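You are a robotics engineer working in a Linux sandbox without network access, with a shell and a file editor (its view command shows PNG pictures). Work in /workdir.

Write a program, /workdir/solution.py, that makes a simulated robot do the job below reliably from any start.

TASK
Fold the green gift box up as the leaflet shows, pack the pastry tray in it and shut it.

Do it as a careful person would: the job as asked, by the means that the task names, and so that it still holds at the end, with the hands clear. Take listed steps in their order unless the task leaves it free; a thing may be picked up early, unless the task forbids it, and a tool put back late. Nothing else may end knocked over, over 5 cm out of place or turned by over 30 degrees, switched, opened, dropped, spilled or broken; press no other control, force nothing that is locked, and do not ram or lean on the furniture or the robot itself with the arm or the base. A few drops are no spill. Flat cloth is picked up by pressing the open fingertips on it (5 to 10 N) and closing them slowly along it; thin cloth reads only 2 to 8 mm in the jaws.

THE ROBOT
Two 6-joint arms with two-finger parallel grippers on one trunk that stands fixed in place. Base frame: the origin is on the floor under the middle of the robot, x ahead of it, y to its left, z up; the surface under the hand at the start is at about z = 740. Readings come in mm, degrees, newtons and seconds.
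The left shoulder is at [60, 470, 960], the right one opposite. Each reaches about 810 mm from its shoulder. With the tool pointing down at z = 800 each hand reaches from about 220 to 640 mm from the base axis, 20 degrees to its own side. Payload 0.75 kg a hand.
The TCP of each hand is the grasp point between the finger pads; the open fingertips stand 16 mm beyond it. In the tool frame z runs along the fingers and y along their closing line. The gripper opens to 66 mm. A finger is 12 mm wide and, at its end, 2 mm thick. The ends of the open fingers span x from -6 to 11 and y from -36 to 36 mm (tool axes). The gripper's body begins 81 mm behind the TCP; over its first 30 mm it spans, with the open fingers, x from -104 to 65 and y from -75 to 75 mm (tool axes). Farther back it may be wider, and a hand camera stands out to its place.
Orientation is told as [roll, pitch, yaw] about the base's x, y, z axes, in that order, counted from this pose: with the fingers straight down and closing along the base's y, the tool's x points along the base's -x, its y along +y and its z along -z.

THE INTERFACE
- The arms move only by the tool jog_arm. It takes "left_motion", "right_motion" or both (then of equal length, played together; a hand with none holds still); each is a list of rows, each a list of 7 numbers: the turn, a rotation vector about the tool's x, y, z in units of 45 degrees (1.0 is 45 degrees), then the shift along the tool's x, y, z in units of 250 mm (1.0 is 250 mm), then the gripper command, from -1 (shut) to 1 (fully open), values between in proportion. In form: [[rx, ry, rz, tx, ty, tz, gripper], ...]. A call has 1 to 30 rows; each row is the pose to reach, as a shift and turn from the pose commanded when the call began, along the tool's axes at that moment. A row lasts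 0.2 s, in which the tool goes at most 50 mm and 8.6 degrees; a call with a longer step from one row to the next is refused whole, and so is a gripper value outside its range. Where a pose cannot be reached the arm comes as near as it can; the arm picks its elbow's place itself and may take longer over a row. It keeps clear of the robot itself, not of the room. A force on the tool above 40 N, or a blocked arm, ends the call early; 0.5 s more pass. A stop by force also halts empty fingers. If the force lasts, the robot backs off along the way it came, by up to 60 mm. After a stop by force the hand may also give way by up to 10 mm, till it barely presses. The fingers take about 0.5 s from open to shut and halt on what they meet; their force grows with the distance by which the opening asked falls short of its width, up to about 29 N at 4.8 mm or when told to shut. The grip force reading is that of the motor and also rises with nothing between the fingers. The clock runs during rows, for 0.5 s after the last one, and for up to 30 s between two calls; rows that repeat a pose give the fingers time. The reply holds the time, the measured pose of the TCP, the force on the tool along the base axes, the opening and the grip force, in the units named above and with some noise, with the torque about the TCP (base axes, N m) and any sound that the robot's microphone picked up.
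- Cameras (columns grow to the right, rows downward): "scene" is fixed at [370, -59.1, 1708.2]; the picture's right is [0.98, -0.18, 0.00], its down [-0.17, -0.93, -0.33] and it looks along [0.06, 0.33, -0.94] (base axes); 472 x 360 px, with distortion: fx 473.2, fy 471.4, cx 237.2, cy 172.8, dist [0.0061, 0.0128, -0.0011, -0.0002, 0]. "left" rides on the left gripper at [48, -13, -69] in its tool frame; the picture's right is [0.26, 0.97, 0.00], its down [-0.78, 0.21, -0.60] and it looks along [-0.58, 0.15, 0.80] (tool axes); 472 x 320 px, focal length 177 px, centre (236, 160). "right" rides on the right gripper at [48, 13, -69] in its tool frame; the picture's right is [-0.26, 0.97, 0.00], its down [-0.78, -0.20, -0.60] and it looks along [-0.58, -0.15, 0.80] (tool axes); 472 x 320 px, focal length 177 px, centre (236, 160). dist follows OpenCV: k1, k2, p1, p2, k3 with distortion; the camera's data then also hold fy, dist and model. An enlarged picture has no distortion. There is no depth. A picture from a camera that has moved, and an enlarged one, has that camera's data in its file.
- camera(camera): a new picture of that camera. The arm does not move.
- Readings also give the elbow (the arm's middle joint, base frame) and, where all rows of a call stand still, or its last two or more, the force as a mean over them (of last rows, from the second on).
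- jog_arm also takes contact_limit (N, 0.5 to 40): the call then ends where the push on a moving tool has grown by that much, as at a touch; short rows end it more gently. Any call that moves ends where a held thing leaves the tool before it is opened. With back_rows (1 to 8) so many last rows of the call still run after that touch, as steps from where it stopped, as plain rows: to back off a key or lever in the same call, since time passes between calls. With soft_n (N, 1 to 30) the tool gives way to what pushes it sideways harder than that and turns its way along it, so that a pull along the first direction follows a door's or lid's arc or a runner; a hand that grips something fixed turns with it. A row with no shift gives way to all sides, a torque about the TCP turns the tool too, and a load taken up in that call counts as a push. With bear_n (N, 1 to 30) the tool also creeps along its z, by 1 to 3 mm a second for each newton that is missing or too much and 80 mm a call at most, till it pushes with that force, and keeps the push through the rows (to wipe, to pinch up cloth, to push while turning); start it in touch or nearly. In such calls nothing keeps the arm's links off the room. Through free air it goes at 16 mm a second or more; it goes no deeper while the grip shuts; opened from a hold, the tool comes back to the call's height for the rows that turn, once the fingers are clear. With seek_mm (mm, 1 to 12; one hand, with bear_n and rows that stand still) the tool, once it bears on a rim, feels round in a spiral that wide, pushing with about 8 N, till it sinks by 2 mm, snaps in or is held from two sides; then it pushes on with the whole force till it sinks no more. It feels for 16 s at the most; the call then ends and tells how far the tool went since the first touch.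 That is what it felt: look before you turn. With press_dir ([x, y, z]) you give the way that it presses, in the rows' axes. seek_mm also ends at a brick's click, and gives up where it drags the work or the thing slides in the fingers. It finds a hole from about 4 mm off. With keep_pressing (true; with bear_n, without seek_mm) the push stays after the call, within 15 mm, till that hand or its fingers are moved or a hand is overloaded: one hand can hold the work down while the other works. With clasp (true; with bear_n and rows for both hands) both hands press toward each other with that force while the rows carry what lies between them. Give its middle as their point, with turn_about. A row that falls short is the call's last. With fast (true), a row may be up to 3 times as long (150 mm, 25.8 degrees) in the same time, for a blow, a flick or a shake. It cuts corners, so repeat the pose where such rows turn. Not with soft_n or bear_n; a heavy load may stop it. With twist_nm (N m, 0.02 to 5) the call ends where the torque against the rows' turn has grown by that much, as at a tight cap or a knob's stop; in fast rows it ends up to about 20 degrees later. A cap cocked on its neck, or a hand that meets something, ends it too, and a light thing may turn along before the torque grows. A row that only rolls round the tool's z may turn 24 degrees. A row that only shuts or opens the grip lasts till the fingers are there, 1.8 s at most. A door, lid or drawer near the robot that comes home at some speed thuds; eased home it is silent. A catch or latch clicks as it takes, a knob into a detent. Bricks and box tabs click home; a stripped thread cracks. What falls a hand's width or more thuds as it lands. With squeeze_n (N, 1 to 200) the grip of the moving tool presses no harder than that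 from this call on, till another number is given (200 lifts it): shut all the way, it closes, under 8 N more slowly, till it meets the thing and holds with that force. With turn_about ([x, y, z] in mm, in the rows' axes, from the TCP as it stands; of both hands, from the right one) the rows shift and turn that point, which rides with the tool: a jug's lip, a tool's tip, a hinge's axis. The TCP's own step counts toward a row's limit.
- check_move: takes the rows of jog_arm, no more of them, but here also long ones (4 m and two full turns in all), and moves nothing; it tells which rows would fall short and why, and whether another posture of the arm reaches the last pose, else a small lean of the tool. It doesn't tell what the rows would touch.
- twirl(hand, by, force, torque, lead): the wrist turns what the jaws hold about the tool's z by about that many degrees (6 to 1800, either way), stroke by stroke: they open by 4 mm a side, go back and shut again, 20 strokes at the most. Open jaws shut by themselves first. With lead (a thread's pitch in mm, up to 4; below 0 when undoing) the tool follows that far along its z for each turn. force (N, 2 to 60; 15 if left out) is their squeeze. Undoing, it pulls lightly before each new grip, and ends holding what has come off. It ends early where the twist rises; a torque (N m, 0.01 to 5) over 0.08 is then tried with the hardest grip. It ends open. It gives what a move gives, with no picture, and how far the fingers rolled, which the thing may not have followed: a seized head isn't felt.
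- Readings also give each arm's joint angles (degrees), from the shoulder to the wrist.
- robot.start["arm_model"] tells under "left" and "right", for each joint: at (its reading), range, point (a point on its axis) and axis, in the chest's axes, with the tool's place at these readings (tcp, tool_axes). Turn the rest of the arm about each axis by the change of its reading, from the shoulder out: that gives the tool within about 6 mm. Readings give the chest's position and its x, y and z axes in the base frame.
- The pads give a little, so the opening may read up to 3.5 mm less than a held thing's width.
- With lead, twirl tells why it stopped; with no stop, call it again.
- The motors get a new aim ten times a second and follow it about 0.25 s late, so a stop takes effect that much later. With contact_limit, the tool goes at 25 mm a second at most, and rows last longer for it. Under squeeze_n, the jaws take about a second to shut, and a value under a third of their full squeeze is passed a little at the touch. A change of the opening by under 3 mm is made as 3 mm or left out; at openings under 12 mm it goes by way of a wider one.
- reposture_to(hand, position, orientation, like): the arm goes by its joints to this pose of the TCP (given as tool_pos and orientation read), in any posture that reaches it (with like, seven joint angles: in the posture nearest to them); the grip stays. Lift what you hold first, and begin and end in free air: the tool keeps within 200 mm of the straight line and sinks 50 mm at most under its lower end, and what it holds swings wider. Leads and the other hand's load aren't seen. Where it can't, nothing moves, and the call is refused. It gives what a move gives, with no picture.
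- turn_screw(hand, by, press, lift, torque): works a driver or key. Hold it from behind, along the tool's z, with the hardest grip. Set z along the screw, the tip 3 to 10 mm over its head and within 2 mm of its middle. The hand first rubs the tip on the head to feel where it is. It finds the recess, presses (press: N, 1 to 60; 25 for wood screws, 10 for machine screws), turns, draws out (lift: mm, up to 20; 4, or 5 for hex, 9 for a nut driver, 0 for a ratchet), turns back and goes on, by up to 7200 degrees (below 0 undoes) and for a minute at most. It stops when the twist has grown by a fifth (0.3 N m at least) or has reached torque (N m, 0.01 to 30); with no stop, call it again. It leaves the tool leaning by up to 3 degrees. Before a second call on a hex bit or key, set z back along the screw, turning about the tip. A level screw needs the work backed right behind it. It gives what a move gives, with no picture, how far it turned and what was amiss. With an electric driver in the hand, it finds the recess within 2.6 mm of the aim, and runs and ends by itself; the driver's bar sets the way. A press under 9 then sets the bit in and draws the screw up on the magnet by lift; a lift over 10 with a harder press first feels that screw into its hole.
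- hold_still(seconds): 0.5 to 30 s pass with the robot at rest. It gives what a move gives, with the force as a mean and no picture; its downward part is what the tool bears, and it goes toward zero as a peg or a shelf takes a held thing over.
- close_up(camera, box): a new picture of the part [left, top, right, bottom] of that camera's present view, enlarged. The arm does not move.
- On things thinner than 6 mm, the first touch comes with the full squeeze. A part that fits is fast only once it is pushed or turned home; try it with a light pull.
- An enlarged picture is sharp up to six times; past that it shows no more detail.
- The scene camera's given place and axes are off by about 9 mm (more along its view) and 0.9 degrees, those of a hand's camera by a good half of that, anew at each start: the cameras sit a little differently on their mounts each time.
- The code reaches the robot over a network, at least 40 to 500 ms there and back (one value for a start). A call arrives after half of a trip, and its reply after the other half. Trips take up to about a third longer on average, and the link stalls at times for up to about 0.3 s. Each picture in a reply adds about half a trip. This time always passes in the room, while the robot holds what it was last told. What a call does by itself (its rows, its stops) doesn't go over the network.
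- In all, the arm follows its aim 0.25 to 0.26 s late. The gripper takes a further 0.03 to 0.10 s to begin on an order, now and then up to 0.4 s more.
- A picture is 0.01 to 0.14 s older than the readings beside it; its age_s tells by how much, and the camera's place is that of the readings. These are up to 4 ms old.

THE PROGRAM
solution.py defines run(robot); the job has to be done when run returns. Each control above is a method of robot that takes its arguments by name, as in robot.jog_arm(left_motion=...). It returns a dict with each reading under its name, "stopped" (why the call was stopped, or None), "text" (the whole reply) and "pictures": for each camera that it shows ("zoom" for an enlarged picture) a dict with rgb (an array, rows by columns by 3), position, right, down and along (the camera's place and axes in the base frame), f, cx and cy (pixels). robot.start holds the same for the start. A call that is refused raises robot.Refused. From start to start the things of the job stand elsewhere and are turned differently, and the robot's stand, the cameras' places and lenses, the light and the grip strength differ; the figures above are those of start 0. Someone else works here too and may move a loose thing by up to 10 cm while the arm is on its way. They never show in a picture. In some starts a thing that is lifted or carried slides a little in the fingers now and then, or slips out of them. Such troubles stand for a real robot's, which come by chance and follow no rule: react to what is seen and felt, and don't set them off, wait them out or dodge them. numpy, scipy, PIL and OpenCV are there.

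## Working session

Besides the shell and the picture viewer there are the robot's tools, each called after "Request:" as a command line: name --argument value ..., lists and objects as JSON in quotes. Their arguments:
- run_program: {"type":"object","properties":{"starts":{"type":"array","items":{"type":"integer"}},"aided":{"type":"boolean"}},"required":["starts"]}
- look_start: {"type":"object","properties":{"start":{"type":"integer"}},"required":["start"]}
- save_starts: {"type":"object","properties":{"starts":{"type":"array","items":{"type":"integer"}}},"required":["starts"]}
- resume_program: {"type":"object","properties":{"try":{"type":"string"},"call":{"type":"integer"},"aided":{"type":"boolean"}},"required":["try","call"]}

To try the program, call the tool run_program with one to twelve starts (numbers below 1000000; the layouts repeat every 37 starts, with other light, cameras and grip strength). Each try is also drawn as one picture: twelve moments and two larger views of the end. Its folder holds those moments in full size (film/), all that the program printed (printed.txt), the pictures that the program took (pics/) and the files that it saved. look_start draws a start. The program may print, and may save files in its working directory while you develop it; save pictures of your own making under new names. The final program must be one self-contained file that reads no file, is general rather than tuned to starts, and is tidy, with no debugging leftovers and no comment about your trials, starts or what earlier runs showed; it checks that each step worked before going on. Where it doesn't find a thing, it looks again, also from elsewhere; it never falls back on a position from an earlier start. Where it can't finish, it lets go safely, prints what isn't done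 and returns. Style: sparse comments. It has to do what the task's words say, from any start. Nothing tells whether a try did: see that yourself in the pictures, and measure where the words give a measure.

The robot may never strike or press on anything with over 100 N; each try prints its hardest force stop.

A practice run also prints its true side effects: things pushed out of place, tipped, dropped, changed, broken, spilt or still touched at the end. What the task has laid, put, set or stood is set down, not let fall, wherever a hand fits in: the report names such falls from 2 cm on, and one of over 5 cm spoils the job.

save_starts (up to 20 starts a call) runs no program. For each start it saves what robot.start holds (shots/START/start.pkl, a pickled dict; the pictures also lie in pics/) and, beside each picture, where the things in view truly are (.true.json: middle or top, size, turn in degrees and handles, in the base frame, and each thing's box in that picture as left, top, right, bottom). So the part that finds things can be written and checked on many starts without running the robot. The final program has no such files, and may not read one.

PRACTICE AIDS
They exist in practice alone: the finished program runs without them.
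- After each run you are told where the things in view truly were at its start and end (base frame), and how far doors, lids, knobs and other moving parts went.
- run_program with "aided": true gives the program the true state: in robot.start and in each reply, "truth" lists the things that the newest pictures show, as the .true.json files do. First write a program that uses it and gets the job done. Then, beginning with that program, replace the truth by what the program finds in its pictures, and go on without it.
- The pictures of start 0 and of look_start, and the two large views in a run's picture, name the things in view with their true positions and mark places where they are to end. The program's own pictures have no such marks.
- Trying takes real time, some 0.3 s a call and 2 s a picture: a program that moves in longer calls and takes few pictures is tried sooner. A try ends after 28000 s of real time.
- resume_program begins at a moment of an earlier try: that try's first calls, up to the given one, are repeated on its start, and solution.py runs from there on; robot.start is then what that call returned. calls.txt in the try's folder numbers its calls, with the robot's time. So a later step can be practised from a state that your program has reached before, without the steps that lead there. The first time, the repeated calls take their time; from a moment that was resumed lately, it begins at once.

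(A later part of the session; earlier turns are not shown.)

```bash
cd /workdir && ls -la . src runs
```

```text
.:
total 164
drwxr-xr-x  9 agent agent  4096 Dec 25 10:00 .
drwxr-xr-x 22 root  root   4096 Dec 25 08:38 ..
drwxr-xr-x  2 agent agent  4096 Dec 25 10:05 __pycache__
-rw-r--r--  1 agent agent  1377 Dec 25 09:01 an1.py
-rw-r--r--  1 agent agent   876 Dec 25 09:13 an2.py
-rw-r--r--  1 agent agent  1117 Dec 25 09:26 an3.py
-rw-r--r--  1 agent agent  1041 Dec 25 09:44 cal1.py
-rw-r--r--  1 agent agent  2820 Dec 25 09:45 cal2.py
-rw-r--r--  1 agent agent   273 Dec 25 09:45 f1.py
-rw-r--r--  1 agent agent  1304 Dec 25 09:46 f2.py
-rw-r--r--  1 agent agent  1016 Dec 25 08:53 geo.py
-rwxr-xr-x  1 agent agent   105 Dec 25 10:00 lg
-rw-r--r--  1 agent agent   714 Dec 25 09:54 lib.py
-rwxr-xr-x  1 agent agent   202 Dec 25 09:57 mk.sh
-rw-r--r--  1 agent agent   982 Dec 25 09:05 mont.py
-rw-r--r--  1 agent agent   557 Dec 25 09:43 outl.py
drwxr-xr-x  2 agent agent  4096 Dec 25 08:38 pics
-rw-r--r--  1 agent agent   976 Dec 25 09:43 rect.py
-rw-r--r--  1 agent agent   475 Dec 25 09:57 res.py
drwxr-xr-x 16 agent agent  4096 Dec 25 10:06 runs
drwxr-xr-x 39 agent agent  4096 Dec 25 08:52 shots
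-rw-r--r--  1 agent agent 46098 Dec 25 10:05 solution.py
drwxr-xr-x  2 agent agent  4096 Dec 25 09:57 src
drwxr-xr-x  3 agent agent  4096 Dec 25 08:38 start0
-rw-r--r--  1 agent agent   618 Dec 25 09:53 t1.py
-rw-r--r--  1 agent agent   607 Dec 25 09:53 t2.py
-rw-r--r--  1 agent agent  1299 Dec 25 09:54 t3.py
-rw-r--r--  1 agent agent   556 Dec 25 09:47 top.py
drwxr-xr-x  2 agent agent  4096 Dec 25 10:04 v

runs:
total 64
drwxr-xr-x 16 agent agent 4096 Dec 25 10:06 .
drwxr-xr-x  9 agent agent 4096 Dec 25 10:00 ..
drwxr-xr-x  4 agent agent 4096 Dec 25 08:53 003_start1
drwxr-xr-x  4 agent agent 4096 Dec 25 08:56 004_start1
drwxr-xr-x  4 agent agent 4096 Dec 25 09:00 005_start1
drwxr-xr-x  4 agent agent 4096 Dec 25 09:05 006_start1
drwxr-xr-x  4 agent agent 4096 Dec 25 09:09 007_start1
drwxr-xr-x  4 agent agent 4096 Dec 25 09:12 008_start1
drwxr-xr-x  4 agent agent 4096 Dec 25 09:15 009_start1
drwxr-xr-x  4 agent agent 4096 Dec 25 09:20 010_start1
drwxr-xr-x  4 agent agent 4096 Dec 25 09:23 011_start1
drwxr-xr-x  4 agent agent 4096 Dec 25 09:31 012_start1
drwxr-xr-x  4 agent agent 4096 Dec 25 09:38 013_start3
drwxr-xr-x  4 agent agent 4096 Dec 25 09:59 014_start3
drwxr-xr-x  4 agent agent 4096 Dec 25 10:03 015_start3
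drwxr-xr-x  4 agent agent 4096 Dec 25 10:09 016_start3

src:
total 112
drwxr-xr-x 2 agent agent  4096 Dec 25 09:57 .
drwxr-xr-x 9 agent agent  4096 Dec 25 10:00 ..
-rw-r--r-- 1 agent agent  9531 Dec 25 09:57 arm.py
-rw-r--r-- 1 agent agent  5502 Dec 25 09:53 arm_old.py
-rw-r--r-- 1 agent agent  3790 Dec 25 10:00 dbg.py
-rw-r--r-- 1 agent agent    98 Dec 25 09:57 e.py
-rw-r--r-- 1 agent agent  1077 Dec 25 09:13 e2.py
-rw-r--r-- 1 agent agent  1839 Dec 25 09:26 e3.py
-rw-r--r-- 1 agent agent  2218 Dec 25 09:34 e4.py
-rw-r--r-- 1 agent agent  6672 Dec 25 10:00 eyes.py
-rw-r--r-- 1 agent agent  2104 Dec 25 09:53 fing.py
-rw-r--r-- 1 agent agent  8397 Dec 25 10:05 job.py
-rw-r--r-- 1 agent agent  2425 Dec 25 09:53 kin.py
-rw-r--r-- 1 agent agent  3660 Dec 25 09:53 model.py
-rw-r--r-- 1 agent agent  6651 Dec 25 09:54 see.py
-rw-r--r-- 1 agent agent 16512 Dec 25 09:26 state.py
-rw-r--r-- 1 agent agent  2750 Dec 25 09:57 tray.py
```

```bash
cd /workdir && cat src/kin.py src/model.py src/arm.py
```

```text
import cv2
import numpy as np
from scipy.optimize import least_squares
from scipy.spatial.transform import Rotation

DOWN = np.diag([-1.0, 1.0, -1.0])
JOINTS = [0, 1, 3, 4, 5, 6]


def rot(v):
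    return Rotation.from_rotvec(v).as_matrix()


def rotvec(R):
    return Rotation.from_matrix(R).as_rotvec()


def turn(axis, degrees):
    return rot(np.radians(degrees) * unit(axis))


def unit(v):
    v = np.asarray(v, float)
    return v / np.linalg.norm(v)


def from_rpy(angles):
    return Rotation.from_euler('xyz', angles, degrees=True).as_matrix() @ DOWN


def to_rpy(R):
    return Rotation.from_matrix(R @ DOWN).as_euler('xyz', degrees=True)


class Chain:
    """Forward and inverse kinematics of one arm, in the base frame."""

    def __init__(self, model, chest):
        self.at = np.radians(model['at'])[JOINTS]
        self.range = np.radians(model['range'])[JOINTS]
        self.points = np.array(model['point'])[JOINTS] + chest
        self.axes = np.array([unit(model['axis'][j]) for j in JOINTS])
        self.tcp = np.array(model['tcp']) + chest
        self.tool = Rotation.from_matrix(np.array(model['tool_axes']).T).as_matrix()
        self.skew = [np.cross(np.eye(3), a) for a in self.axes]

    def links(self, q):
        R, t, points, axes = np.eye(3), np.zeros(3), [], []
        for p, a, K, d in zip(self.points, self.axes, self.skew, q - self.at):
            points.append(R @ p + t)
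            axes.append(R @ a)
            step = np.eye(3) + np.sin(d) * K + (1 - np.cos(d)) * K @ K
            t = t + R @ (p - step @ p)
            R = R @ step
        return R @ self.tcp + t, R @ self.tool, np.array(points), np.array(axes)

    def pose(self, q):
        return self.links(q)[:2]

    def jacobian(self, q):
        p, _, points, axes = self.links(q)
        return np.vstack([np.cross(axes, p - points).T, axes.T])

    def solve(self, p, R, q, steps=40):
        q = np.array(q, float)
        scale = np.array([1, 1, 1, 200, 200, 200.0])
        for _ in range(steps):
            tcp, tool, points, axes = self.links(q)
            error = np.r_[p - tcp, rotvec(R @ tool.T)] * scale
            if np.abs(error).max() < 0.005:
                break
            J = np.vstack([np.cross(axes, tcp - points).T, axes.T]) * scale[:, None]
            step = np.linalg.solve(J.T @ J + 4 * np.eye(6), J.T @ error)
            q += step * min(1, 0.35 / np.abs(step).max())
        return q
CARD = 2.6
SIDES = {'left': 1, 'right': -1}


def mirrored(half):
    return half + [(u, -v) for u, v in half[::-1]]


def make_panels():
    """name: (parent, point on the crease, crease axis, outline), flat; u points to the lid, v to the left."""
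    notch = [(-106.4, 11.6), (-101.2, 9.7), (-97.2, 5.9), (-95.7, 1)]
    tuck = [(206.2, 72.2), (232, 72.2), (240.7, 70.7), (247.7, 66.3), (253.2, 58.5), (254.9, 49)]
    ear = [(55, 85), (55, 128), (59, 132), (88.5, 132), (102.7, 107), (104, 85)]
    wing = [(109.8, 77), (110.7, 85), (113.3, 90.7), (119.7, 99.4), (129.6, 108.5), (141.6, 117),
            (151.7, 122.5), (183, 122.5), (199.5, 77)]
    panels = {
        'base': (None, (0, 0), (0, 1), mirrored([(-51.5, 88.2), (51.5, 88.2)])),
        'front': ('base', (-51.5, 0), (0, 1), mirrored([(-51.5, 85), (-106.4, 85)] + notch)),
        'back': ('base', (51.5, 0), (0, -1), mirrored([(51.5, 85), (106.5, 85)])),
        'lid': ('back', (106.5, 0), (0, -1), mirrored([(106.5, 77.4), (206.2, 77.4)])),
        'tuck': ('lid', (206.2, 0), (0, -1), mirrored(tuck))}
    for side, s in SIDES.items():
        strip = lambda u0, v0, u1, v1: [(-u0, v0), (-u1, v1), (u1, v1), (u0, v0)]
        for name, parent, at, outline in [
                ('front ear', 'front', 85, [(-u, v) for u, v in ear]), ('back ear', 'back', 85, ear),
                ('wing', 'lid', 77, wing), ('outer', 'base', 88.2, strip(52.9, 88.2, 52.7, 143.3)),
                ('top', side + ' outer', 143.3, strip(48.8, 143.3, 48.4, 150.1)),
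                ('inner', side + ' top', 150.1, strip(48.4, 150.1, 45.4, 202.8))]:
            panels[f'{side} {name}'] = (parent, (0, s * at), (s, 0), [(u, s * v) for u, v in outline])
    return {name: (parent, np.array([*at, 0.0]), np.array([*axis, 0.0]), np.array([[*p, 0.0] for p in outline]))
            for name, (parent, at, axis, outline) in panels.items()}


PANELS = make_panels()


class Box:
    """The box's place on the table and its crease angles in degrees."""

    def __init__(self, x, y, yaw, table):
        self.state = {'x': x, 'y': y, 'z': table + CARD / 2, 'yaw': yaw, 'pitch': 0.0, 'roll': 0.0}
        self.state.update({name: 0.0 for name in PANELS if name != 'base' and not name.endswith('inner')})

    def frames(self, state=None):
        s = state or self.state
        R = Rotation.from_euler('xyz', [s['roll'], s['pitch'], s['yaw']], degrees=True).as_matrix()
        frames = {'base': (R, np.array([s['x'], s['y'], s['z']]))}
        for name, (parent, at, axis, _) in PANELS.items():
            if parent:
                R, t = frames[parent]
                c, n = np.cos(a := np.radians(s[name.replace('inner', 'top')])), np.sin(a)
                step = c * np.eye(3) + n * np.cross(np.eye(3), axis) + (1 - c) * np.outer(axis, axis)
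                frames[name] = R @ step, t + R @ (at - step @ at)
        return frames

    def corners(self):
        return np.vstack([PANELS[name][3] @ R.T + t for name, (R, t) in self.frames().items()])

    def axes(self):
        return turn(UP, self.state['yaw'])

    def at(self, u, v, height):
        """A point in the frame of the box, this high over the table."""
        return np.array([self.state['x'], self.state['y'], TABLE]) + self.axes() @ [u, v, height]

    def fit(self, views, names, spread, reaches):
        scene = lambda x: (self.frames({**self.state, **dict(zip(names, x))}), [(view.p, view.R) for view in views])
        x, count, info = fit_edges(views, scene, [self.state[name] for name in names], spread, reaches)
        self.state.update(zip(names, x))
        return count, dict(zip(names, np.sqrt(np.diag(np.linalg.inv(info)))))
TABLE = 740.0
UP = np.array([0.0, 0.0, 1.0])
TIP = np.array([3.3, 0.0, 16.4])
OPEN = 66.0
PLAY = np.radians([0.22, 0.58, 0.52, 0.2, 0.15, 0.35])
STIFFNESS = np.array([70, 260, 230, 78, 37, 10.0])
REACH = 592
BODY = np.array([[x, y * k, z] for k in (1, -1) for x, y, z in [(35, 75, -97), (-35, 75, -97), (62, 20, -85), (-107, 25, -116)]])


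class Failed(Exception):
    pass


def hand_axes(back, across):
    """Tool axes from the direction toward the wrist and the rough direction of the tool's y."""
    z = -unit(back)
    y = unit(across - np.dot(across, z) * z)
    return np.array([np.cross(y, z), y, z]).T


def leaning(azimuth, degrees):
    a, b = np.radians([azimuth, degrees])
    return np.array([np.cos(a) * np.sin(b), np.sin(a) * np.sin(b), np.cos(b)])


class Arm:
    """One arm in calibrated coordinates, with feed-forward for its sag and joint friction."""

    def __init__(self, name, start):
        self.name, self.side = name, SIDES[name]
        self.chain = Chain(start['arm_model'][name], np.array(start['chest position']))
        self.shoulder = self.chain.points[1]
        self.errors = np.zeros(15)
        self.grip = min(start[name + '_gripper_width'], OPEN)
        self.trim = np.zeros(6)
        self.read(start)
        self.resync()

    def read(self, reply):
        self.told = np.array(reply[self.name + '_tool_pos'], float), from_rpy(reply[self.name + '_orientation'])
        self.q = self.chain.solve(*self.told, np.radians(reply[self.name + '_joint angles'])[JOINTS])
        self.width = reply[self.name + '_gripper_width']
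        self.force = np.array(reply[self.name + '_wrist_force'], float)

    def resync(self):
        self.want, self.way, self.push = self.q.copy(), np.zeros(6), np.zeros(3)
        self.cmd = self.chain.pose(self.q + self.sag(self.q))

    def pose(self, q=None, errors=None):
        """True fingertip centre and tool axes at the joint readings q."""
        errors = self.errors if errors is None else errors
        p, R = self.chain.pose((self.q if q is None else q) + np.radians(errors[:6]))
        return p + R @ TIP + errors[6:9], R

    def mount(self, errors=None):
        errors = self.errors if errors is None else errors
        return MOUNT[self.name][0] + errors[9:12], rot(np.radians(errors[12:])) @ MOUNT[self.name][1]

    def eye(self, q=None, errors=None):
        (tip, R), (p, axes) = self.pose(q, errors), self.mount(errors)
        return tip + R @ (p - TIP), R @ axes

    def aim(self):
        return self.pose(self.want)

    def solve(self, tip, R, near):
        bias = np.radians(self.errors[:6])
        return self.chain.solve(tip - R @ TIP - self.errors[6:9], R, near + bias) - bias

    def posture(self, tip, R):
        """Joint angles for a pose with the elbow up and the wrist bent down, or None."""
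        arm = tip - 216 * R[:, 2] - self.shoulder
        if not 215 < np.linalg.norm(arm) < REACH:
            return None
        q = np.array([self.chain.axes[0, 2] * np.arctan2(arm[1], arm[0]), 0, 1.7, 0, 0, 0])
        for _ in range(12):
            _, _, points, axes = self.chain.links(q)
            J = np.cross(axes[1:3], points[4] - points[1:3]).T
            q[1:3] += np.clip(np.linalg.lstsq(J, self.shoulder + arm - points[4], rcond=None)[0], -0.4, 0.4)
        _, tool, _, axes = self.chain.links(q)
        frame = np.array([np.cross(axes[4], axes[3]), axes[4], axes[3]]).T
        q[3:] = Rotation.from_matrix(frame.T @ R @ tool.T @ frame).as_euler('ZYZ') * [1, 1, np.sign(axes[5] @ axes[3])]
        q = self.solve(tip, R, q)
        fits = (q > self.chain.range[:, 0] + 0.08).all() and (q < self.chain.range[:, 1] - 0.08).all()
        return q if fits and q[4] > 0.25 and np.linalg.norm(self.pose(q)[0] - tip) < 0.5 else None

    def sag(self, q):
        tcp, tool, points, axes = self.chain.links(q)
        lever = lambda j, x: np.cross(axes[j], x - points[j])[2] / 1000
        hand = tcp - 100 * tool[:, 2]
        return np.radians([0, 1.0 * lever(1, hand) + 3.2 * lever(1, points[2]), 2.4 * lever(2, hand),
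                           2.0 * lever(3, hand), 2.0 * lever(4, hand), 0])

    def command(self, q):
        self.way = np.clip(self.way + (q - self.want) / np.radians(0.15), -1, 1)
        self.want = q
        tcp, tool, points, axes = self.chain.links(q)
        strain = np.cross(axes, tcp + tool @ TIP - points) @ self.push / 1000 / STIFFNESS
        return self.chain.pose(q + self.sag(q) + self.way * PLAY + self.trim + strain)

    def track(self, goals, speed, spin, row=None):
        """Rows of time, joint angles, opening and push, straight through goals of (tip, axes, opening, push)."""
        rows = [np.r_[0, self.want, self.grip, self.push] if row is None else row]
        tip, R = self.pose(rows[0][1:7])
        for goal in goals:
            old = tip, R, rows[-1][7], rows[-1][8:]
            tip1, R1, grip, push = (a if b is None else b for a, b in zip(old, (*goal, None, None, None)))
            shift, spun, extras = np.subtract(tip1, tip), rotvec(R.T @ R1), rows[-1][7:]
            change = np.r_[grip, push] - extras
            time = max(np.linalg.norm(shift) / speed, np.degrees(np.linalg.norm(spun)) / spin,
                       abs(change[0]) / 100, np.linalg.norm(change[1:]) / 15, 1e-3)
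            count = int(np.ceil(time / 0.1))
            for k in np.arange(1, count + 1) / count:
                q = self.solve(tip + k * shift, R @ rot(k * spun), rows[-1][1:7])
                rows.append(np.r_[rows[-1][0] + time / count, q, extras + k * change])
            tip, R = np.array(tip1, float), R1
        return np.array(rows)

    def swing(self, tip, R, grip, height):
        """Like track: up to a clear height, over by the joints, and down to the pose."""
        start, above = self.aim()[0], np.r_[tip[:2], max(tip[2], height)]
        goal = self.posture(above, R)
        if goal is None:
            raise Failed(f'the {self.name} hand cannot reach {np.round(tip)}')
        rows = list(self.track([(np.r_[start[:2], max(start[2], height)], None, None, np.zeros(3))], 150, 40))
        first, last = rows[-1][1:], np.r_[goal, self.grip if grip is None else grip, 0, 0, 0]
        floor = min(max(start[2], height), above[2])
        for k in np.linspace(0, 1, 25)[1:]:
            row = first + k * (last - first)
            (p, A), (p0, A0) = self.pose(row[:6]), self.pose(rows[-1][1:7])
            if p[2] < floor:
                p = np.r_[p[:2], floor]
                row[:6] = self.solve(p, A, row[:6])
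            time = max(np.linalg.norm(p - p0) / 210, np.degrees(np.linalg.norm(rotvec(A0.T @ A))) / 39,
                       np.degrees(np.abs(row[:6] - rows[-1][1:7]).max()) / 70, 1e-3)
            rows.append(np.r_[rows[-1][0] + time, row])
        return np.vstack([rows, self.track([(tip,)], 130, 40, rows[-1])[1:]])


class Rig:
    """Both arms and the calls that move them."""

    def __init__(self, robot):
        self.robot = robot
        self.arms = {name: Arm(name, robot.start) for name in SIDES}
        self.left, self.right = self.arms.values()
        self.reply = robot.start

    def take(self, reply):
        self.reply = reply
        for arm in self.arms.values():
            arm.read(reply)
        TRACE(self)
        return reply

    def place(self, arm, tip, R):
        q = arm.posture(tip, R)
        p, axes = arm.chain.pose(q + arm.sag(q))
        like = np.degrees(np.insert(q, 2, 0)).tolist()
        self.take(self.robot.reposture_to(hand=arm.name, position=p.tolist(), orientation=to_rpy(axes).tolist(), like=like))
        arm.cmd, arm.want, arm.way, arm.push = (p, axes), q, np.zeros(6), np.zeros(3)

    def move(self, paths, speed=120, spin=38, rest=0, **options):
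        return self.play({arm: arm.track(goals, speed, spin) for arm, goals in paths.items()}, rest, **options)

    def travel(self, goals, height=TABLE + 100, rest=0):
        return self.play({arm: arm.swing(*(*goal, None)[:3], height) for arm, goal in goals.items()}, rest)

    def play(self, tracks, rest=0, **options):
        """Send the tracks, stretched to end together; returns why the robot stopped early, if it did."""
        count = max(1, int(np.ceil(max(track[-1, 0] for track in tracks.values()) / 0.2)))
        shares = np.minimum(np.arange(1, count + rest + 1) / count, 1)
        for part in np.array_split(shares, int(np.ceil(len(shares) / 30))):
            motions = {}
            for arm, track in tracks.items():
                p0, R0 = p, R = arm.cmd
                rows = motions[arm.name + '_motion'] = []
                for share in part:
                    row = np.array([np.interp(share * track[-1, 0], track[:, 0], column) for column in track.T])
                    arm.grip, arm.push = row[7], row[8:]
                    p1, R1 = arm.command(row[1:7])
                    shift, spun = p1 - p, rotvec(R.T @ R1)
                    k = 1 / max(1, np.linalg.norm(shift) / 49.5, np.degrees(np.linalg.norm(spun)) / 8.5)
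                    p, R = p + k * shift, R @ rot(k * spun)
                    rows.append(np.r_[rotvec(R0.T @ R) / (np.pi / 4), R0.T @ (p - p0) / 250,
                                      np.clip(2 * arm.grip / OPEN - 1, -1, 1)].tolist())
                arm.cmd = p, R
            reply = self.take(self.robot.jog_arm(**motions, **options))
            if reply['stopped']:
                for arm in tracks:
                    arm.resync()
                    arm.cmd = arm.told
                return reply['stopped']
        return None
```

```bash
cd /workdir && cat src/job.py src/dbg.py src/eyes.py src/e.py; cat lg mk.sh res.py mont.py lib.py
```

```text
FREE = np.zeros(3)
X, Y = np.eye(3)[:2]
TRAY_STAND = np.array([480.0, -330.0, 90.0])


def point(x, y, height):
    return np.array([x, y, TABLE + height])


class Job:
    def __init__(self, robot):
        self.robot, self.rig = robot, Rig(robot)
        self.left, self.right = self.rig.left, self.rig.right
        self.eyes = Eyes(self.rig)
        self.box = self.tray = None

    def rest_pose(self, arm):
        return point(330, 430 * arm.side, 230), DOWN

    def withdraw(self, *arms):
        self.rig.travel({arm: (*self.rest_pose(arm), OPEN) for arm in arms}, TABLE + 130)

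    def look_round(self):
        for arm in (self.left, self.right):
            self.rig.place(arm, *self.rest_pose(arm))
        self.box = self.eyes.find_blank()
        self.survey([((400, 250, 340), 0), ((270, 290, 270), 75)])
        xs = self.box.corners()[:, 0]
        self.middle = np.clip((xs.min() + xs.max()) / 2 - 30, 335, 385)
        self.far = max(xs.max() - 4, self.middle + 208)

    def survey(self, stations):
        """Look at the flat blank with both hands from these wrist places and rolls, and calibrate."""
        for (x, y, height), roll in stations:
            goals = {}
            for arm in (self.left, self.right):
                wrist = point(x, y * arm.side, height)
                back = unit(wrist - self.box.at(30, 0, 0) - 90 * arm.side * Y)
                goals[arm] = wrist - 216 * back, hand_axes(back, turn(UP, -roll * arm.side) @ Y), OPEN
            self.rig.travel(goals, rest=2)
            if not self.eyes.survey(self.box, list(goals)):
                self.withdraw(*goals)
                self.box = self.eyes.find_blank()
            say(self, 'survey', *goals)
            out('     n', len(self.eyes.sightings), len(self.eyes.fingers), 'misfit', np.abs(self.eyes.misfit).max(), self.left.errors, self.right.errors, self.eyes.errors)

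    def tray_grip(self, place, leans=range(0, 41, 4)):
        """The most upright tool axes with which the right hand can take the tray there."""
        arm, tip = self.right, point(*place[:2], 9)
        toward = np.degrees(np.arctan2(*(arm.shoulder - tip)[1::-1]))
        for lean in leans:
            options = []
            for sign in (1, -1):
                R = hand_axes(leaning(toward, lean), sign * turn(UP, place[2]) @ Y)
                postures = [arm.posture(tip + 20 * R[:, 0] * (h > 0) + h * UP, R) for h in (0, 110)]
                if all(q is not None for q in postures):
                    options.append((abs(postures[0][5]) + 9 * (tip[0] + 104 * -R[0, 0] < 200), R))
            if options:
                return min(options, key=lambda option: option[0])[1]
        raise Failed('the tray is out of reach')

    def see_tray(self):
        """Bring the open right hand over the tray and find it with that hand's camera."""
        arm = self.right
        for attempt in range(5):
            R = self.tray_grip(self.tray)
            self.rig.travel({arm: (point(*self.tray[:2], 119) + 20 * R[:, 0], R, OPEN)}, rest=2)
            place = find_tray(self.eyes.hand(arm), self.tray[:2] - 110, self.tray[:2] + 110)
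            if place is None:
                self.withdraw(arm)
                self.search_tray()
                continue
            moved, self.tray = place - self.tray, place
            if np.hypot(*moved[:2]) < 20 and abs(np.sin(np.radians(moved[2]))) < 0.2:
                return
        raise Failed('the tray could not be seen closely')

    def search_tray(self):
        bounds = [180, -520], [700, 250]
        self.tray = find_tray(self.eyes.scene(), *bounds)
        for x, y in (400, -330), (480, -150), (330, -150):
            if self.tray is None:
                self.rig.travel({self.right: (point(x, y, 200), DOWN, OPEN)}, TABLE + 200, rest=2)
                self.tray = find_tray(self.eyes.hand(self.right), *bounds)
        if self.tray is None:
            raise Failed('the tray is not in sight')

    def pick_tray(self):
        arm = self.right
        for attempt in range(4):
            self.see_tray()
            R, tip = self.tray_grip(self.tray), point(*self.tray[:2], 0)
            tip[2] += 8 + 27 * abs(R[2, 1])
            self.rig.move({arm: [(tip - 55 * R[:, 2], R), (tip - 35 * R[:, 2],)]}, rest=1)
            say(self, 'above tray', arm)
            if not self.rig.move({arm: [(tip,)]}, speed=60, rest=1) and arm.pose()[0][2] < tip[2] + 9:
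                say(self, 'at tray', arm)
                arm.grip = 0
                self.rig.move({arm: [(tip,)]}, rest=5, squeeze_n=6)
                say(self, 'gripped', arm)
                if 47 < arm.width < 60:
                    self.rig.move({arm: [(tip + 45 * UP,)]}, speed=70)
                    say(self, 'lifted', arm)
                    if arm.width > 47:
                        return
            self.rig.move({arm: [(None, None, OPEN), (arm.aim()[0] + 60 * UP,)]}, squeeze_n=200)
        raise Failed('the tray could not be picked up')

    def clear_tray(self):
        """Stand the tray beside the room that the folding needs."""
        arm = self.right
        self.withdraw(self.left, arm)
        self.search_tray()
        if self.tray[0] > 450 and self.tray[1] < -310:
            return
        self.pick_tray()
        R, tip = self.tray_grip(TRAY_STAND), point(*TRAY_STAND[:2], 8)
        self.rig.travel({arm: (tip + 15 * UP, R)}, TABLE + 55)
        self.rig.move({arm: [(tip - 1.5 * UP,)]}, speed=30, rest=1)
        say(self, 'set down', arm)
        self.rig.move({arm: [(None, None, OPEN)]}, rest=2, squeeze_n=200)
        self.rig.move({arm: [(tip + 70 * UP,)]})
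        self.tray = TRAY_STAND.copy()
        self.withdraw(arm)

    def place_of_box(self):
        return np.array([self.box.state[k] for k in ('x', 'y', 'yaw')])

    def near(self, goal, gap, angle):
        off = self.place_of_box() - goal
        return np.hypot(*off[:2]) < gap and abs(off[2]) < angle

    def slide(self, goal, spots):
        """Press a fingertip of each given hand on its spot of the blank and slide it, clear of the far limit."""
        start = self.place_of_box()
        corners = (self.box.corners() - self.box.at(0, 0, 0)) @ self.box.axes()
        depth = lambda yaw: (corners @ turn(UP, yaw)[0]).max()
        path = np.linspace(start, goal, 6 + int(abs(goal[2] - start[2]) / 5))
        path[1:, 0] = [min(x, self.far - depth(yaw)) for x, _, yaw in path[1:]]
        paths = {}
        for arm, spot in spots.items():
            tips = [point(x, y, CARD) + turn(UP, yaw) @ spot for x, y, yaw in path]
            for lean in (15, 25, 35):
                R = hand_axes(leaning(110 * arm.side, lean), Y)
                if all(arm.posture(tip, R) is not None for tip in [tips[0] + 60 * UP] + tips[::3] + tips[-1:]):
                    break
            paths[arm] = [(tip, R) for tip in tips]
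        self.rig.travel({arm: (path[0][0] + 15 * UP, path[0][1], 0) for arm, path in paths.items()}, TABLE + 60)
        self.rig.move({arm: [path[0], (None, None, None, -4 * UP)] for arm, path in paths.items()}, speed=40)
        say(self, 'pressed', *paths)
        self.rig.move({arm: path[1:] for arm, path in paths.items()}, speed=70, rest=1)
        say(self, 'slid', *paths)
        self.rig.move({arm: [(None, None, None, FREE), (path[-1][0] + 50 * UP,)] for arm, path in paths.items()})
        self.withdraw(*paths)

    def lay_out(self):
        """Slide the blank between the arms, its front to the right one, and calibrate there."""
        goal = np.array([self.middle, 0, 90])
        for attempt in range(6):
            self.box = self.eyes.find_blank()
            self.box.fit([self.eyes.scene(self.box.corners())], ['x', 'y', 'yaw'], [20, 20, 6], [16, 10, 6, 4, 3])
            say(self, 'blank')
            x, y, yaw = self.place_of_box()
            if self.near(goal, 20, 8):
                return self.survey([((330, 200, 300), 90), ((420, 230, 270), 10), ((290, 260, 230), 120)])
            if abs(y) > 60 or x > 420:
                self.slide([min(x, goal[0] + 20), 10, yaw], {self.left if y > -40 else self.right: np.zeros(3)})
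            else:
                stroke = np.clip(goal[2] - yaw, -125, 125)
                spot = turn(UP, -yaw - stroke / 2) @ Y * 86
                self.slide([*goal[:2], yaw + stroke], {self.left: spot, self.right: -spot})
        raise Failed('the blank could not be laid out')
import pickle, time, copy, traceback, base64, zlib
np.set_printoptions(precision=1, suppress=True, linewidth=220)
LOG = []
JOB = []
SHORT = {'right inner wall': 'Ri', 'right outer wall': 'Ro', 'left inner wall': 'Li', 'left outer wall': 'Lo',
         'right front ear': 'RFe', 'right back ear': 'RBe', 'left front ear': 'LFe', 'left back ear': 'LBe', 'front wall': 'F', 'back wall': 'B', 'lid': 'lid',
         'tuck flap': 'tuck', 'left lid wing': 'Lw', 'right lid wing': 'Rw'}
def truth(reply):
    return {t['name'].replace('green gift box ', ''): t for t in reply.get('truth') or []}
def tstr(reply):
    T = truth(reply)
    s = ''
    if 'green gift box' in T:
        b = T['green gift box']; s = 'box %d,%d,%d y%d t%d' % (*b['centre'], b['yaw'] + 90, b['tilt'])
    if 'pastry tray' in T:
        b = T['pastry tray']; s += ' tray %d,%d,%d y%d t%d' % (*b['centre'], b['yaw'], b['tilt'])
    return s + ' ' + ' '.join('%s=%d' % (v, T[k]['now']) for k, v in SHORT.items() if k in T and abs(T[k]['now']) > 0.5)
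PLAIN = (np.ndarray, list, tuple, dict, float, int, str, type(None), np.floating)
def snapshot(job):
    keep = lambda o, skip=(): copy.deepcopy({k: v for k, v in vars(o).items() if isinstance(v, PLAIN) and k not in skip})
    return dict(arms={a.name: keep(a) for a in (job.left, job.right)}, job=keep(job), box=job.box and dict(job.box.state),
                eyes=keep(job.eyes, ('sightings', 'fingers', 'misfit', 'views')))
def TRACE(rig):
    r = rig.reply
    LOG.append(dict(r={k: v for k, v in r.items() if k != 'pictures'}, state=snapshot(JOB[0])))
    extra = [l for l in r['text'].split('\n') if not l.startswith(('left', 'right', 'time', 'chest', 'stop', 'camera', 'picture'))]
    if extra or r['stopped']: out('   !!', (r['stopped'] or '')[:90], [e[:110] for e in extra])
OUT = open('log.txt', 'w')
def out(*a):
    print(*a, file=OUT); OUT.flush()
def bstr(box):
    s = box.state
    short = lambda k: SHORT.get(k.replace('top', 'inner') + ' wall') or SHORT.get(k) or SHORT.get(k + ' flap') or SHORT.get(k.replace('wing', 'lid wing')) or k
    return 'est %.1f,%.1f y%.1f ' % (s['x'], s['y'], s['yaw']) + ' '.join('%s=%.0f' % (short(k), v) for k, v in s.items() if k not in ('x', 'y', 'z', 'yaw') and abs(v) > 0.5)
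def say(job, label, *arms):
    rig = job.rig
    if LOG: LOG[-1]['state'] = snapshot(job)
    loc = lambda p: (p - job.box.at(0, 0, 0)) @ job.box.axes()
    out('%5.1f %s' % (rig.reply['time'], label), *['%s%s e%s F%s w%.0f' % (a.name[0], loc(a.pose()[0]), loc(a.pose()[0]) - loc(a.aim()[0]), (a.force @ job.box.axes()).round().astype(int), a.width) for a in arms],
        '|', tstr(rig.reply) if arms else tstr(rig.reply) + ' | ' + bstr(job.box))
def begin(robot):
    st = pickle.loads(zlib.decompress(base64.b64decode(STATE))) if 'STATE' in globals() else None
    if st:
        for k, v in {**st['start'], **st['r']}.items(): robot.start.setdefault(k, v)
        robot.start['arm_model'] = st['start']['arm_model']
        robot.start['pictures'] = {k: dict(st['scene'], rgb=np.zeros((360, 472, 3), np.uint8)) for k in ('scene', 'left', 'right')}
    job = Job(robot); JOB.append(job)
    if st:
        s = st['state']
        for a in (job.left, job.right): vars(a).update(s['arms'][a.name])
        vars(job).update(s['job']); vars(job.eyes).update(s['eyes'])
        job.box = Box(0, 0, 0, TABLE); job.box.state.update(s['box'])
    return job
def run(robot):
    job = begin(robot)
    try:
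        script(job)
    except Exception:
        out(traceback.format_exc()[-900:])
    finally:
        scene = {k: v for k, v in robot.start['pictures']['scene'].items() if k != 'rgb'}
        pickle.dump(dict(start={k: v for k, v in robot.start.items() if k not in ('pictures', 'truth')}, scene=scene, log=LOG), open('log.pkl', 'wb'))
def find_flat(view):
    """Place and heading of the flat blank in a scene picture, or None."""
    cell = 4.0
    x, y = np.meshgrid(np.arange(-150, 950, cell), np.arange(-700, 800, cell), indexing='ij')
    pixels = view.project(np.dstack([x, y, np.full_like(x, TABLE)]))
    green, light = view.sample(view.green, pixels), view.sample(view.light, pixels)
    lit = light > 0.4 * np.percentile(view.light, 80)
    votes = (view.holds(pixels, 0) * np.where(green > 0.1, 1.0, -1.0 * lit)).astype(np.float32)
    best = 0, None
    for yaw in range(0, 360, 5):
        shape = np.zeros((151, 151), np.uint8)
        for _, _, _, corners in PANELS.values():
            cv2.fillPoly(shape, [np.round((corners @ turn(UP, yaw).T)[:, 1::-1] / cell + 75).astype(np.int32)], 1)
        shape = 2.0 * shape - cv2.dilate(shape, np.ones((11, 11)))
        score = cv2.matchTemplate(votes, shape.astype(np.float32), cv2.TM_CCORR) / np.abs(shape).sum()
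        i, j = np.unravel_index(score.argmax(), score.shape)
        if score[i, j] > max(best[0], 0.4):
            best = score[i, j], (x[i + 75, j + 75], y[i + 75, j + 75], (yaw + 180) % 360 - 180)
    return best[1]


def nudged(pose, x):
    return pose[0] + x[:3], rot(np.radians(x[3:6])) @ pose[1]


def sight_blank(view, box, spread, reach):
    """Pose of a camera in the frame of the flat blank and the root of its information, or None."""
    frames, best = box.frames(), (None, 60, None)
    for guess in np.vstack([np.zeros(6), np.random.default_rng(0).normal(0, 0.45, (6 * (reach > 12), 6)) * spread]):
        reaches = [r for r in (24, 16, 10, 6, 4, 3, 3) if r <= reach]
        fit = fit_edges([view], lambda x: (frames, [nudged((view.p, view.R), x)]), guess, spread, reaches)
        best = max(best, fit, key=lambda fit: fit[1])
    if best[0] is None:
        return None
    (p, R), (axes, origin) = nudged((view.p, view.R), best[0]), frames['base']
    cover = np.linalg.inv(best[2]) + np.diag([0.4] * 3 + [0.08] * 3) ** 2
    return axes.T @ (p - origin), axes.T @ R, np.linalg.cholesky(np.linalg.inv(cover)).T


class Eyes:
    """The three cameras, calibrated together with the arms on the flat blank."""

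    ARM_SPREAD = np.array([1.5, 1.5, 1.5, 2.5, 2.5, 2.5, 3, 3, 2, 5, 5, 7, 0.5, 0.5, 0.5])
    SCENE_SPREAD = np.array([7, 7, 12, 0.8, 0.8, 0.8])

    def __init__(self, rig):
        self.rig, self.robot = rig, rig.robot
        self.nominal = View(rig.robot.start['pictures']['scene'])
        self.errors = np.zeros(6)
        self.sightings, self.places, self.fingers = [], [], []
        self.told_mounts = {}
        for name, arm in rig.arms.items():
            view, (p, R) = View(rig.robot.start['pictures'][name]), arm.told
            self.told_mounts[name] = R.T @ (view.p - p), R.T @ view.R

    def scene(self, points=None):
        """A scene picture, enlarged to the given points if there are any."""
        if points is None:
            view = View(self.robot.camera(camera='scene')['pictures']['scene'])
        else:
            pixels = self.nominal.project(points, nudged((self.nominal.p, self.nominal.R), self.errors))
            middle = (pixels.min(0) + pixels.max(0)) / 2
            half = self.nominal.size / 2 * np.clip(((np.ptp(pixels, axis=0) + 20) / self.nominal.size).max(), 0.2, 1)
            middle = np.clip(middle, half, self.nominal.size - half)
            view = View(self.robot.close_up(camera='scene', box=np.r_[middle - half, middle + half].tolist())['pictures']['zoom'])
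        view.p, view.R = nudged((self.nominal.p, self.nominal.R), self.errors)
        return view

    def hand(self, arm):
        view = View(self.robot.camera(camera=arm.name)['pictures'][arm.name])
        offset, axes = self.told_mounts[arm.name]
        R = view.R @ axes.T
        arm.q = arm.chain.solve(view.p - R @ offset, R, arm.q)
        view.p, view.R = arm.eye()
        return view

    def find_blank(self):
        place = find_flat(self.scene())
        if place is None:
            raise Failed('the flat box is not in sight')
        return Box(*place, TABLE)

    def survey(self, box, arms):
        """Sight the flat blank with the scene camera and these hands, and refit the calibration and its place."""
        sure = len(self.places) >= 2
        view = self.scene(box.corners())
        box.fit([view], ['x', 'y', 'yaw'], [20, 20, 6], [16, 10, 6, 4])
        sighting = sight_blank(view, box, 1.5 * self.SCENE_SPREAD, 6)
        if sighting is None:
            return False
        self.sightings.append((len(self.places), None, None, *sighting))
        for arm in arms:
            view = self.hand(arm)
            sighting = sight_blank(view, box, np.repeat([7, 2.0] if sure else [20, 5.0], 3), 16 if sure else 24)
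            if sighting is not None:
                self.sightings.append((len(self.places), arm, arm.q, *sighting))
            for sign in (1, -1):
                corners = finger_corners(view, arm.name, arm.width, sign) if arm.width > 60 else None
                if corners is not None:
                    self.fingers.append((arm, finger_points(arm.width, sign)[1:3], (corners - view.c) / view.f))
        self.places.append([box.state[k] for k in ('x', 'y', 'yaw')])
        self.calibrate()
        box.state.update(zip(('x', 'y', 'yaw'), self.places[-1]))
        return True

    def calibrate(self):
        arms = list(self.rig.arms.values())
        spread = np.r_[self.ARM_SPREAD, self.ARM_SPREAD, self.SCENE_SPREAD]

        def misses(x):
            errors, places, out = dict(zip(arms, x[:30].reshape(2, 15))), x[36:].reshape(-1, 3), [x[:36] / spread]
            for index, arm, q, p, R, weight in self.sightings:
                eye, axes = arm.eye(q, errors[arm]) if arm else nudged((self.nominal.p, self.nominal.R), x[30:36])
                heading = turn(UP, places[index, 2])
                origin = np.r_[places[index, :2], TABLE + CARD / 2]
                out.append(weight @ np.r_[origin + heading @ p - eye, np.degrees(rotvec(heading @ R @ axes.T))])
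            mounts = {arm: arm.mount(errors[arm]) for arm in arms}
            for arm, points, rays in self.fingers:
                local = (points - mounts[arm][0]) @ mounts[arm][1]
                out.append(((local[:, :2] / local[:, 2:] - rays) / 0.008).ravel())
            return np.concatenate(out)

        x = np.r_[arms[0].errors, arms[1].errors, self.errors, np.ravel(self.places)]
        x = least_squares(misses, x, loss='soft_l1', f_scale=2, x_scale='jac', max_nfev=20).x
        arms[0].errors, arms[1].errors, self.errors, self.places = x[:15], x[15:30], x[30:36], x[36:].reshape(-1, 3).tolist()
        self.misfit = misses(x)
def script(job):
    job.look_round()
    job.clear_tray()
    job.lay_out()
    say(job, 'laid')
#!/bin/bash
cd /workdir; for d in $(ls -d runs/* | tail -${1:-1}); do echo "== $d"; cat $d/log.txt; done
#!/bin/bash
cd /workdir; for f in kin model see fing arm eyes tray job $(ls src | grep -o '^fold[a-z0-9]*') dbg "$@"; do cat src/$f.py; echo; echo; done > solution.py; python3 -m py_compile solution.py
import sys,pickle,glob,base64,zlib
run=glob.glob(f'runs/{sys.argv[1]}*')[0]; D=pickle.load(open(run+'/log.pkl','rb'))
t=float(sys.argv[2]) if len(sys.argv)>2 else 1e9
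l=[x for x in D['log'] if x['r']['time']<=t+0.05][-1]
l=dict(l,start=D['start'],scene=D['scene'])
open('src/state.py','w').write('STATE = %r\n'%base64.b64encode(zlib.compress(pickle.dumps(l))))
print(run,l['r']['time'],[x[:60] for x in open(run+'/calls.txt') if abs(float(x.split()[1])-l['r']['time'])<0.3])
import sys,glob,cv2,numpy as np,os
# usage: mont.py run cols scale [file prefixes...]
run=sorted(glob.glob(f'runs/{sys.argv[1]}*'))[-1] if sys.argv[1]!='last' else sorted(glob.glob('runs/*'))[-1]
cols=int(sys.argv[2]);sc=float(sys.argv[3])
fs=[]
for p in sys.argv[4:] or ['pics/*']:
    fs+=[f for f in sorted(glob.glob(run+'/'+(p if '/' in p else 'pics/'+p)+'*')) if f.endswith('png') and (not os.path.basename(f).startswith('000_') or '000' in p)]
ims=[]
for f in fs:
    im=cv2.imread(f); im=(255*(im/255.)**0.7).astype(np.uint8)
    k=min(472/im.shape[1],360/im.shape[0])*sc
    im=cv2.resize(im,None,fx=k,fy=k,interpolation=cv2.INTER_CUBIC if k>1 else cv2.INTER_AREA)
    t=np.zeros((int(360*sc)+2,int(472*sc)+2,3),np.uint8);t[:im.shape[0],:im.shape[1]]=im
    cv2.putText(t,os.path.basename(f)[:-4],(3,14),0,0.5,(0,255,255),1);ims.append(t)
while len(ims)%cols: ims.append(ims[0]*0)
cv2.imwrite('v/a.png',np.vstack([np.hstack(ims[i:i+cols]) for i in range(0,len(ims),cols)]))
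import cv2,pickle,sys,os,numpy as np
if os.path.exists("v/a.png"): os.remove("v/a.png")
def load(*names):
    G=sys._getframe(1).f_globals
    for n in names: exec(compile(open(f'/workdir/src/{n}.py').read(),n+'.py','exec'),G)
np.set_printoptions(precision=2,suppress=True,linewidth=200)
def sheet(ims,cols,path='v/a.png'):
    h=max(i.shape[0] for i in ims);w=max(i.shape[1] for i in ims);o=[]
    for i in ims:
        t=np.zeros((h+2,w+2,3),np.uint8);t[:i.shape[0],:i.shape[1]]=i;o.append(t)
    while len(o)%cols:o.append(o[0]*0)
    cv2.imwrite(path,np.vstack([np.hstack(o[i:i+cols]) for i in range(0,len(o),cols)]))
def bgr(v): return (255*(np.clip(v.rgb,0,255)/255.)**0.7).astype(np.uint8)[...,::-1].copy()
```

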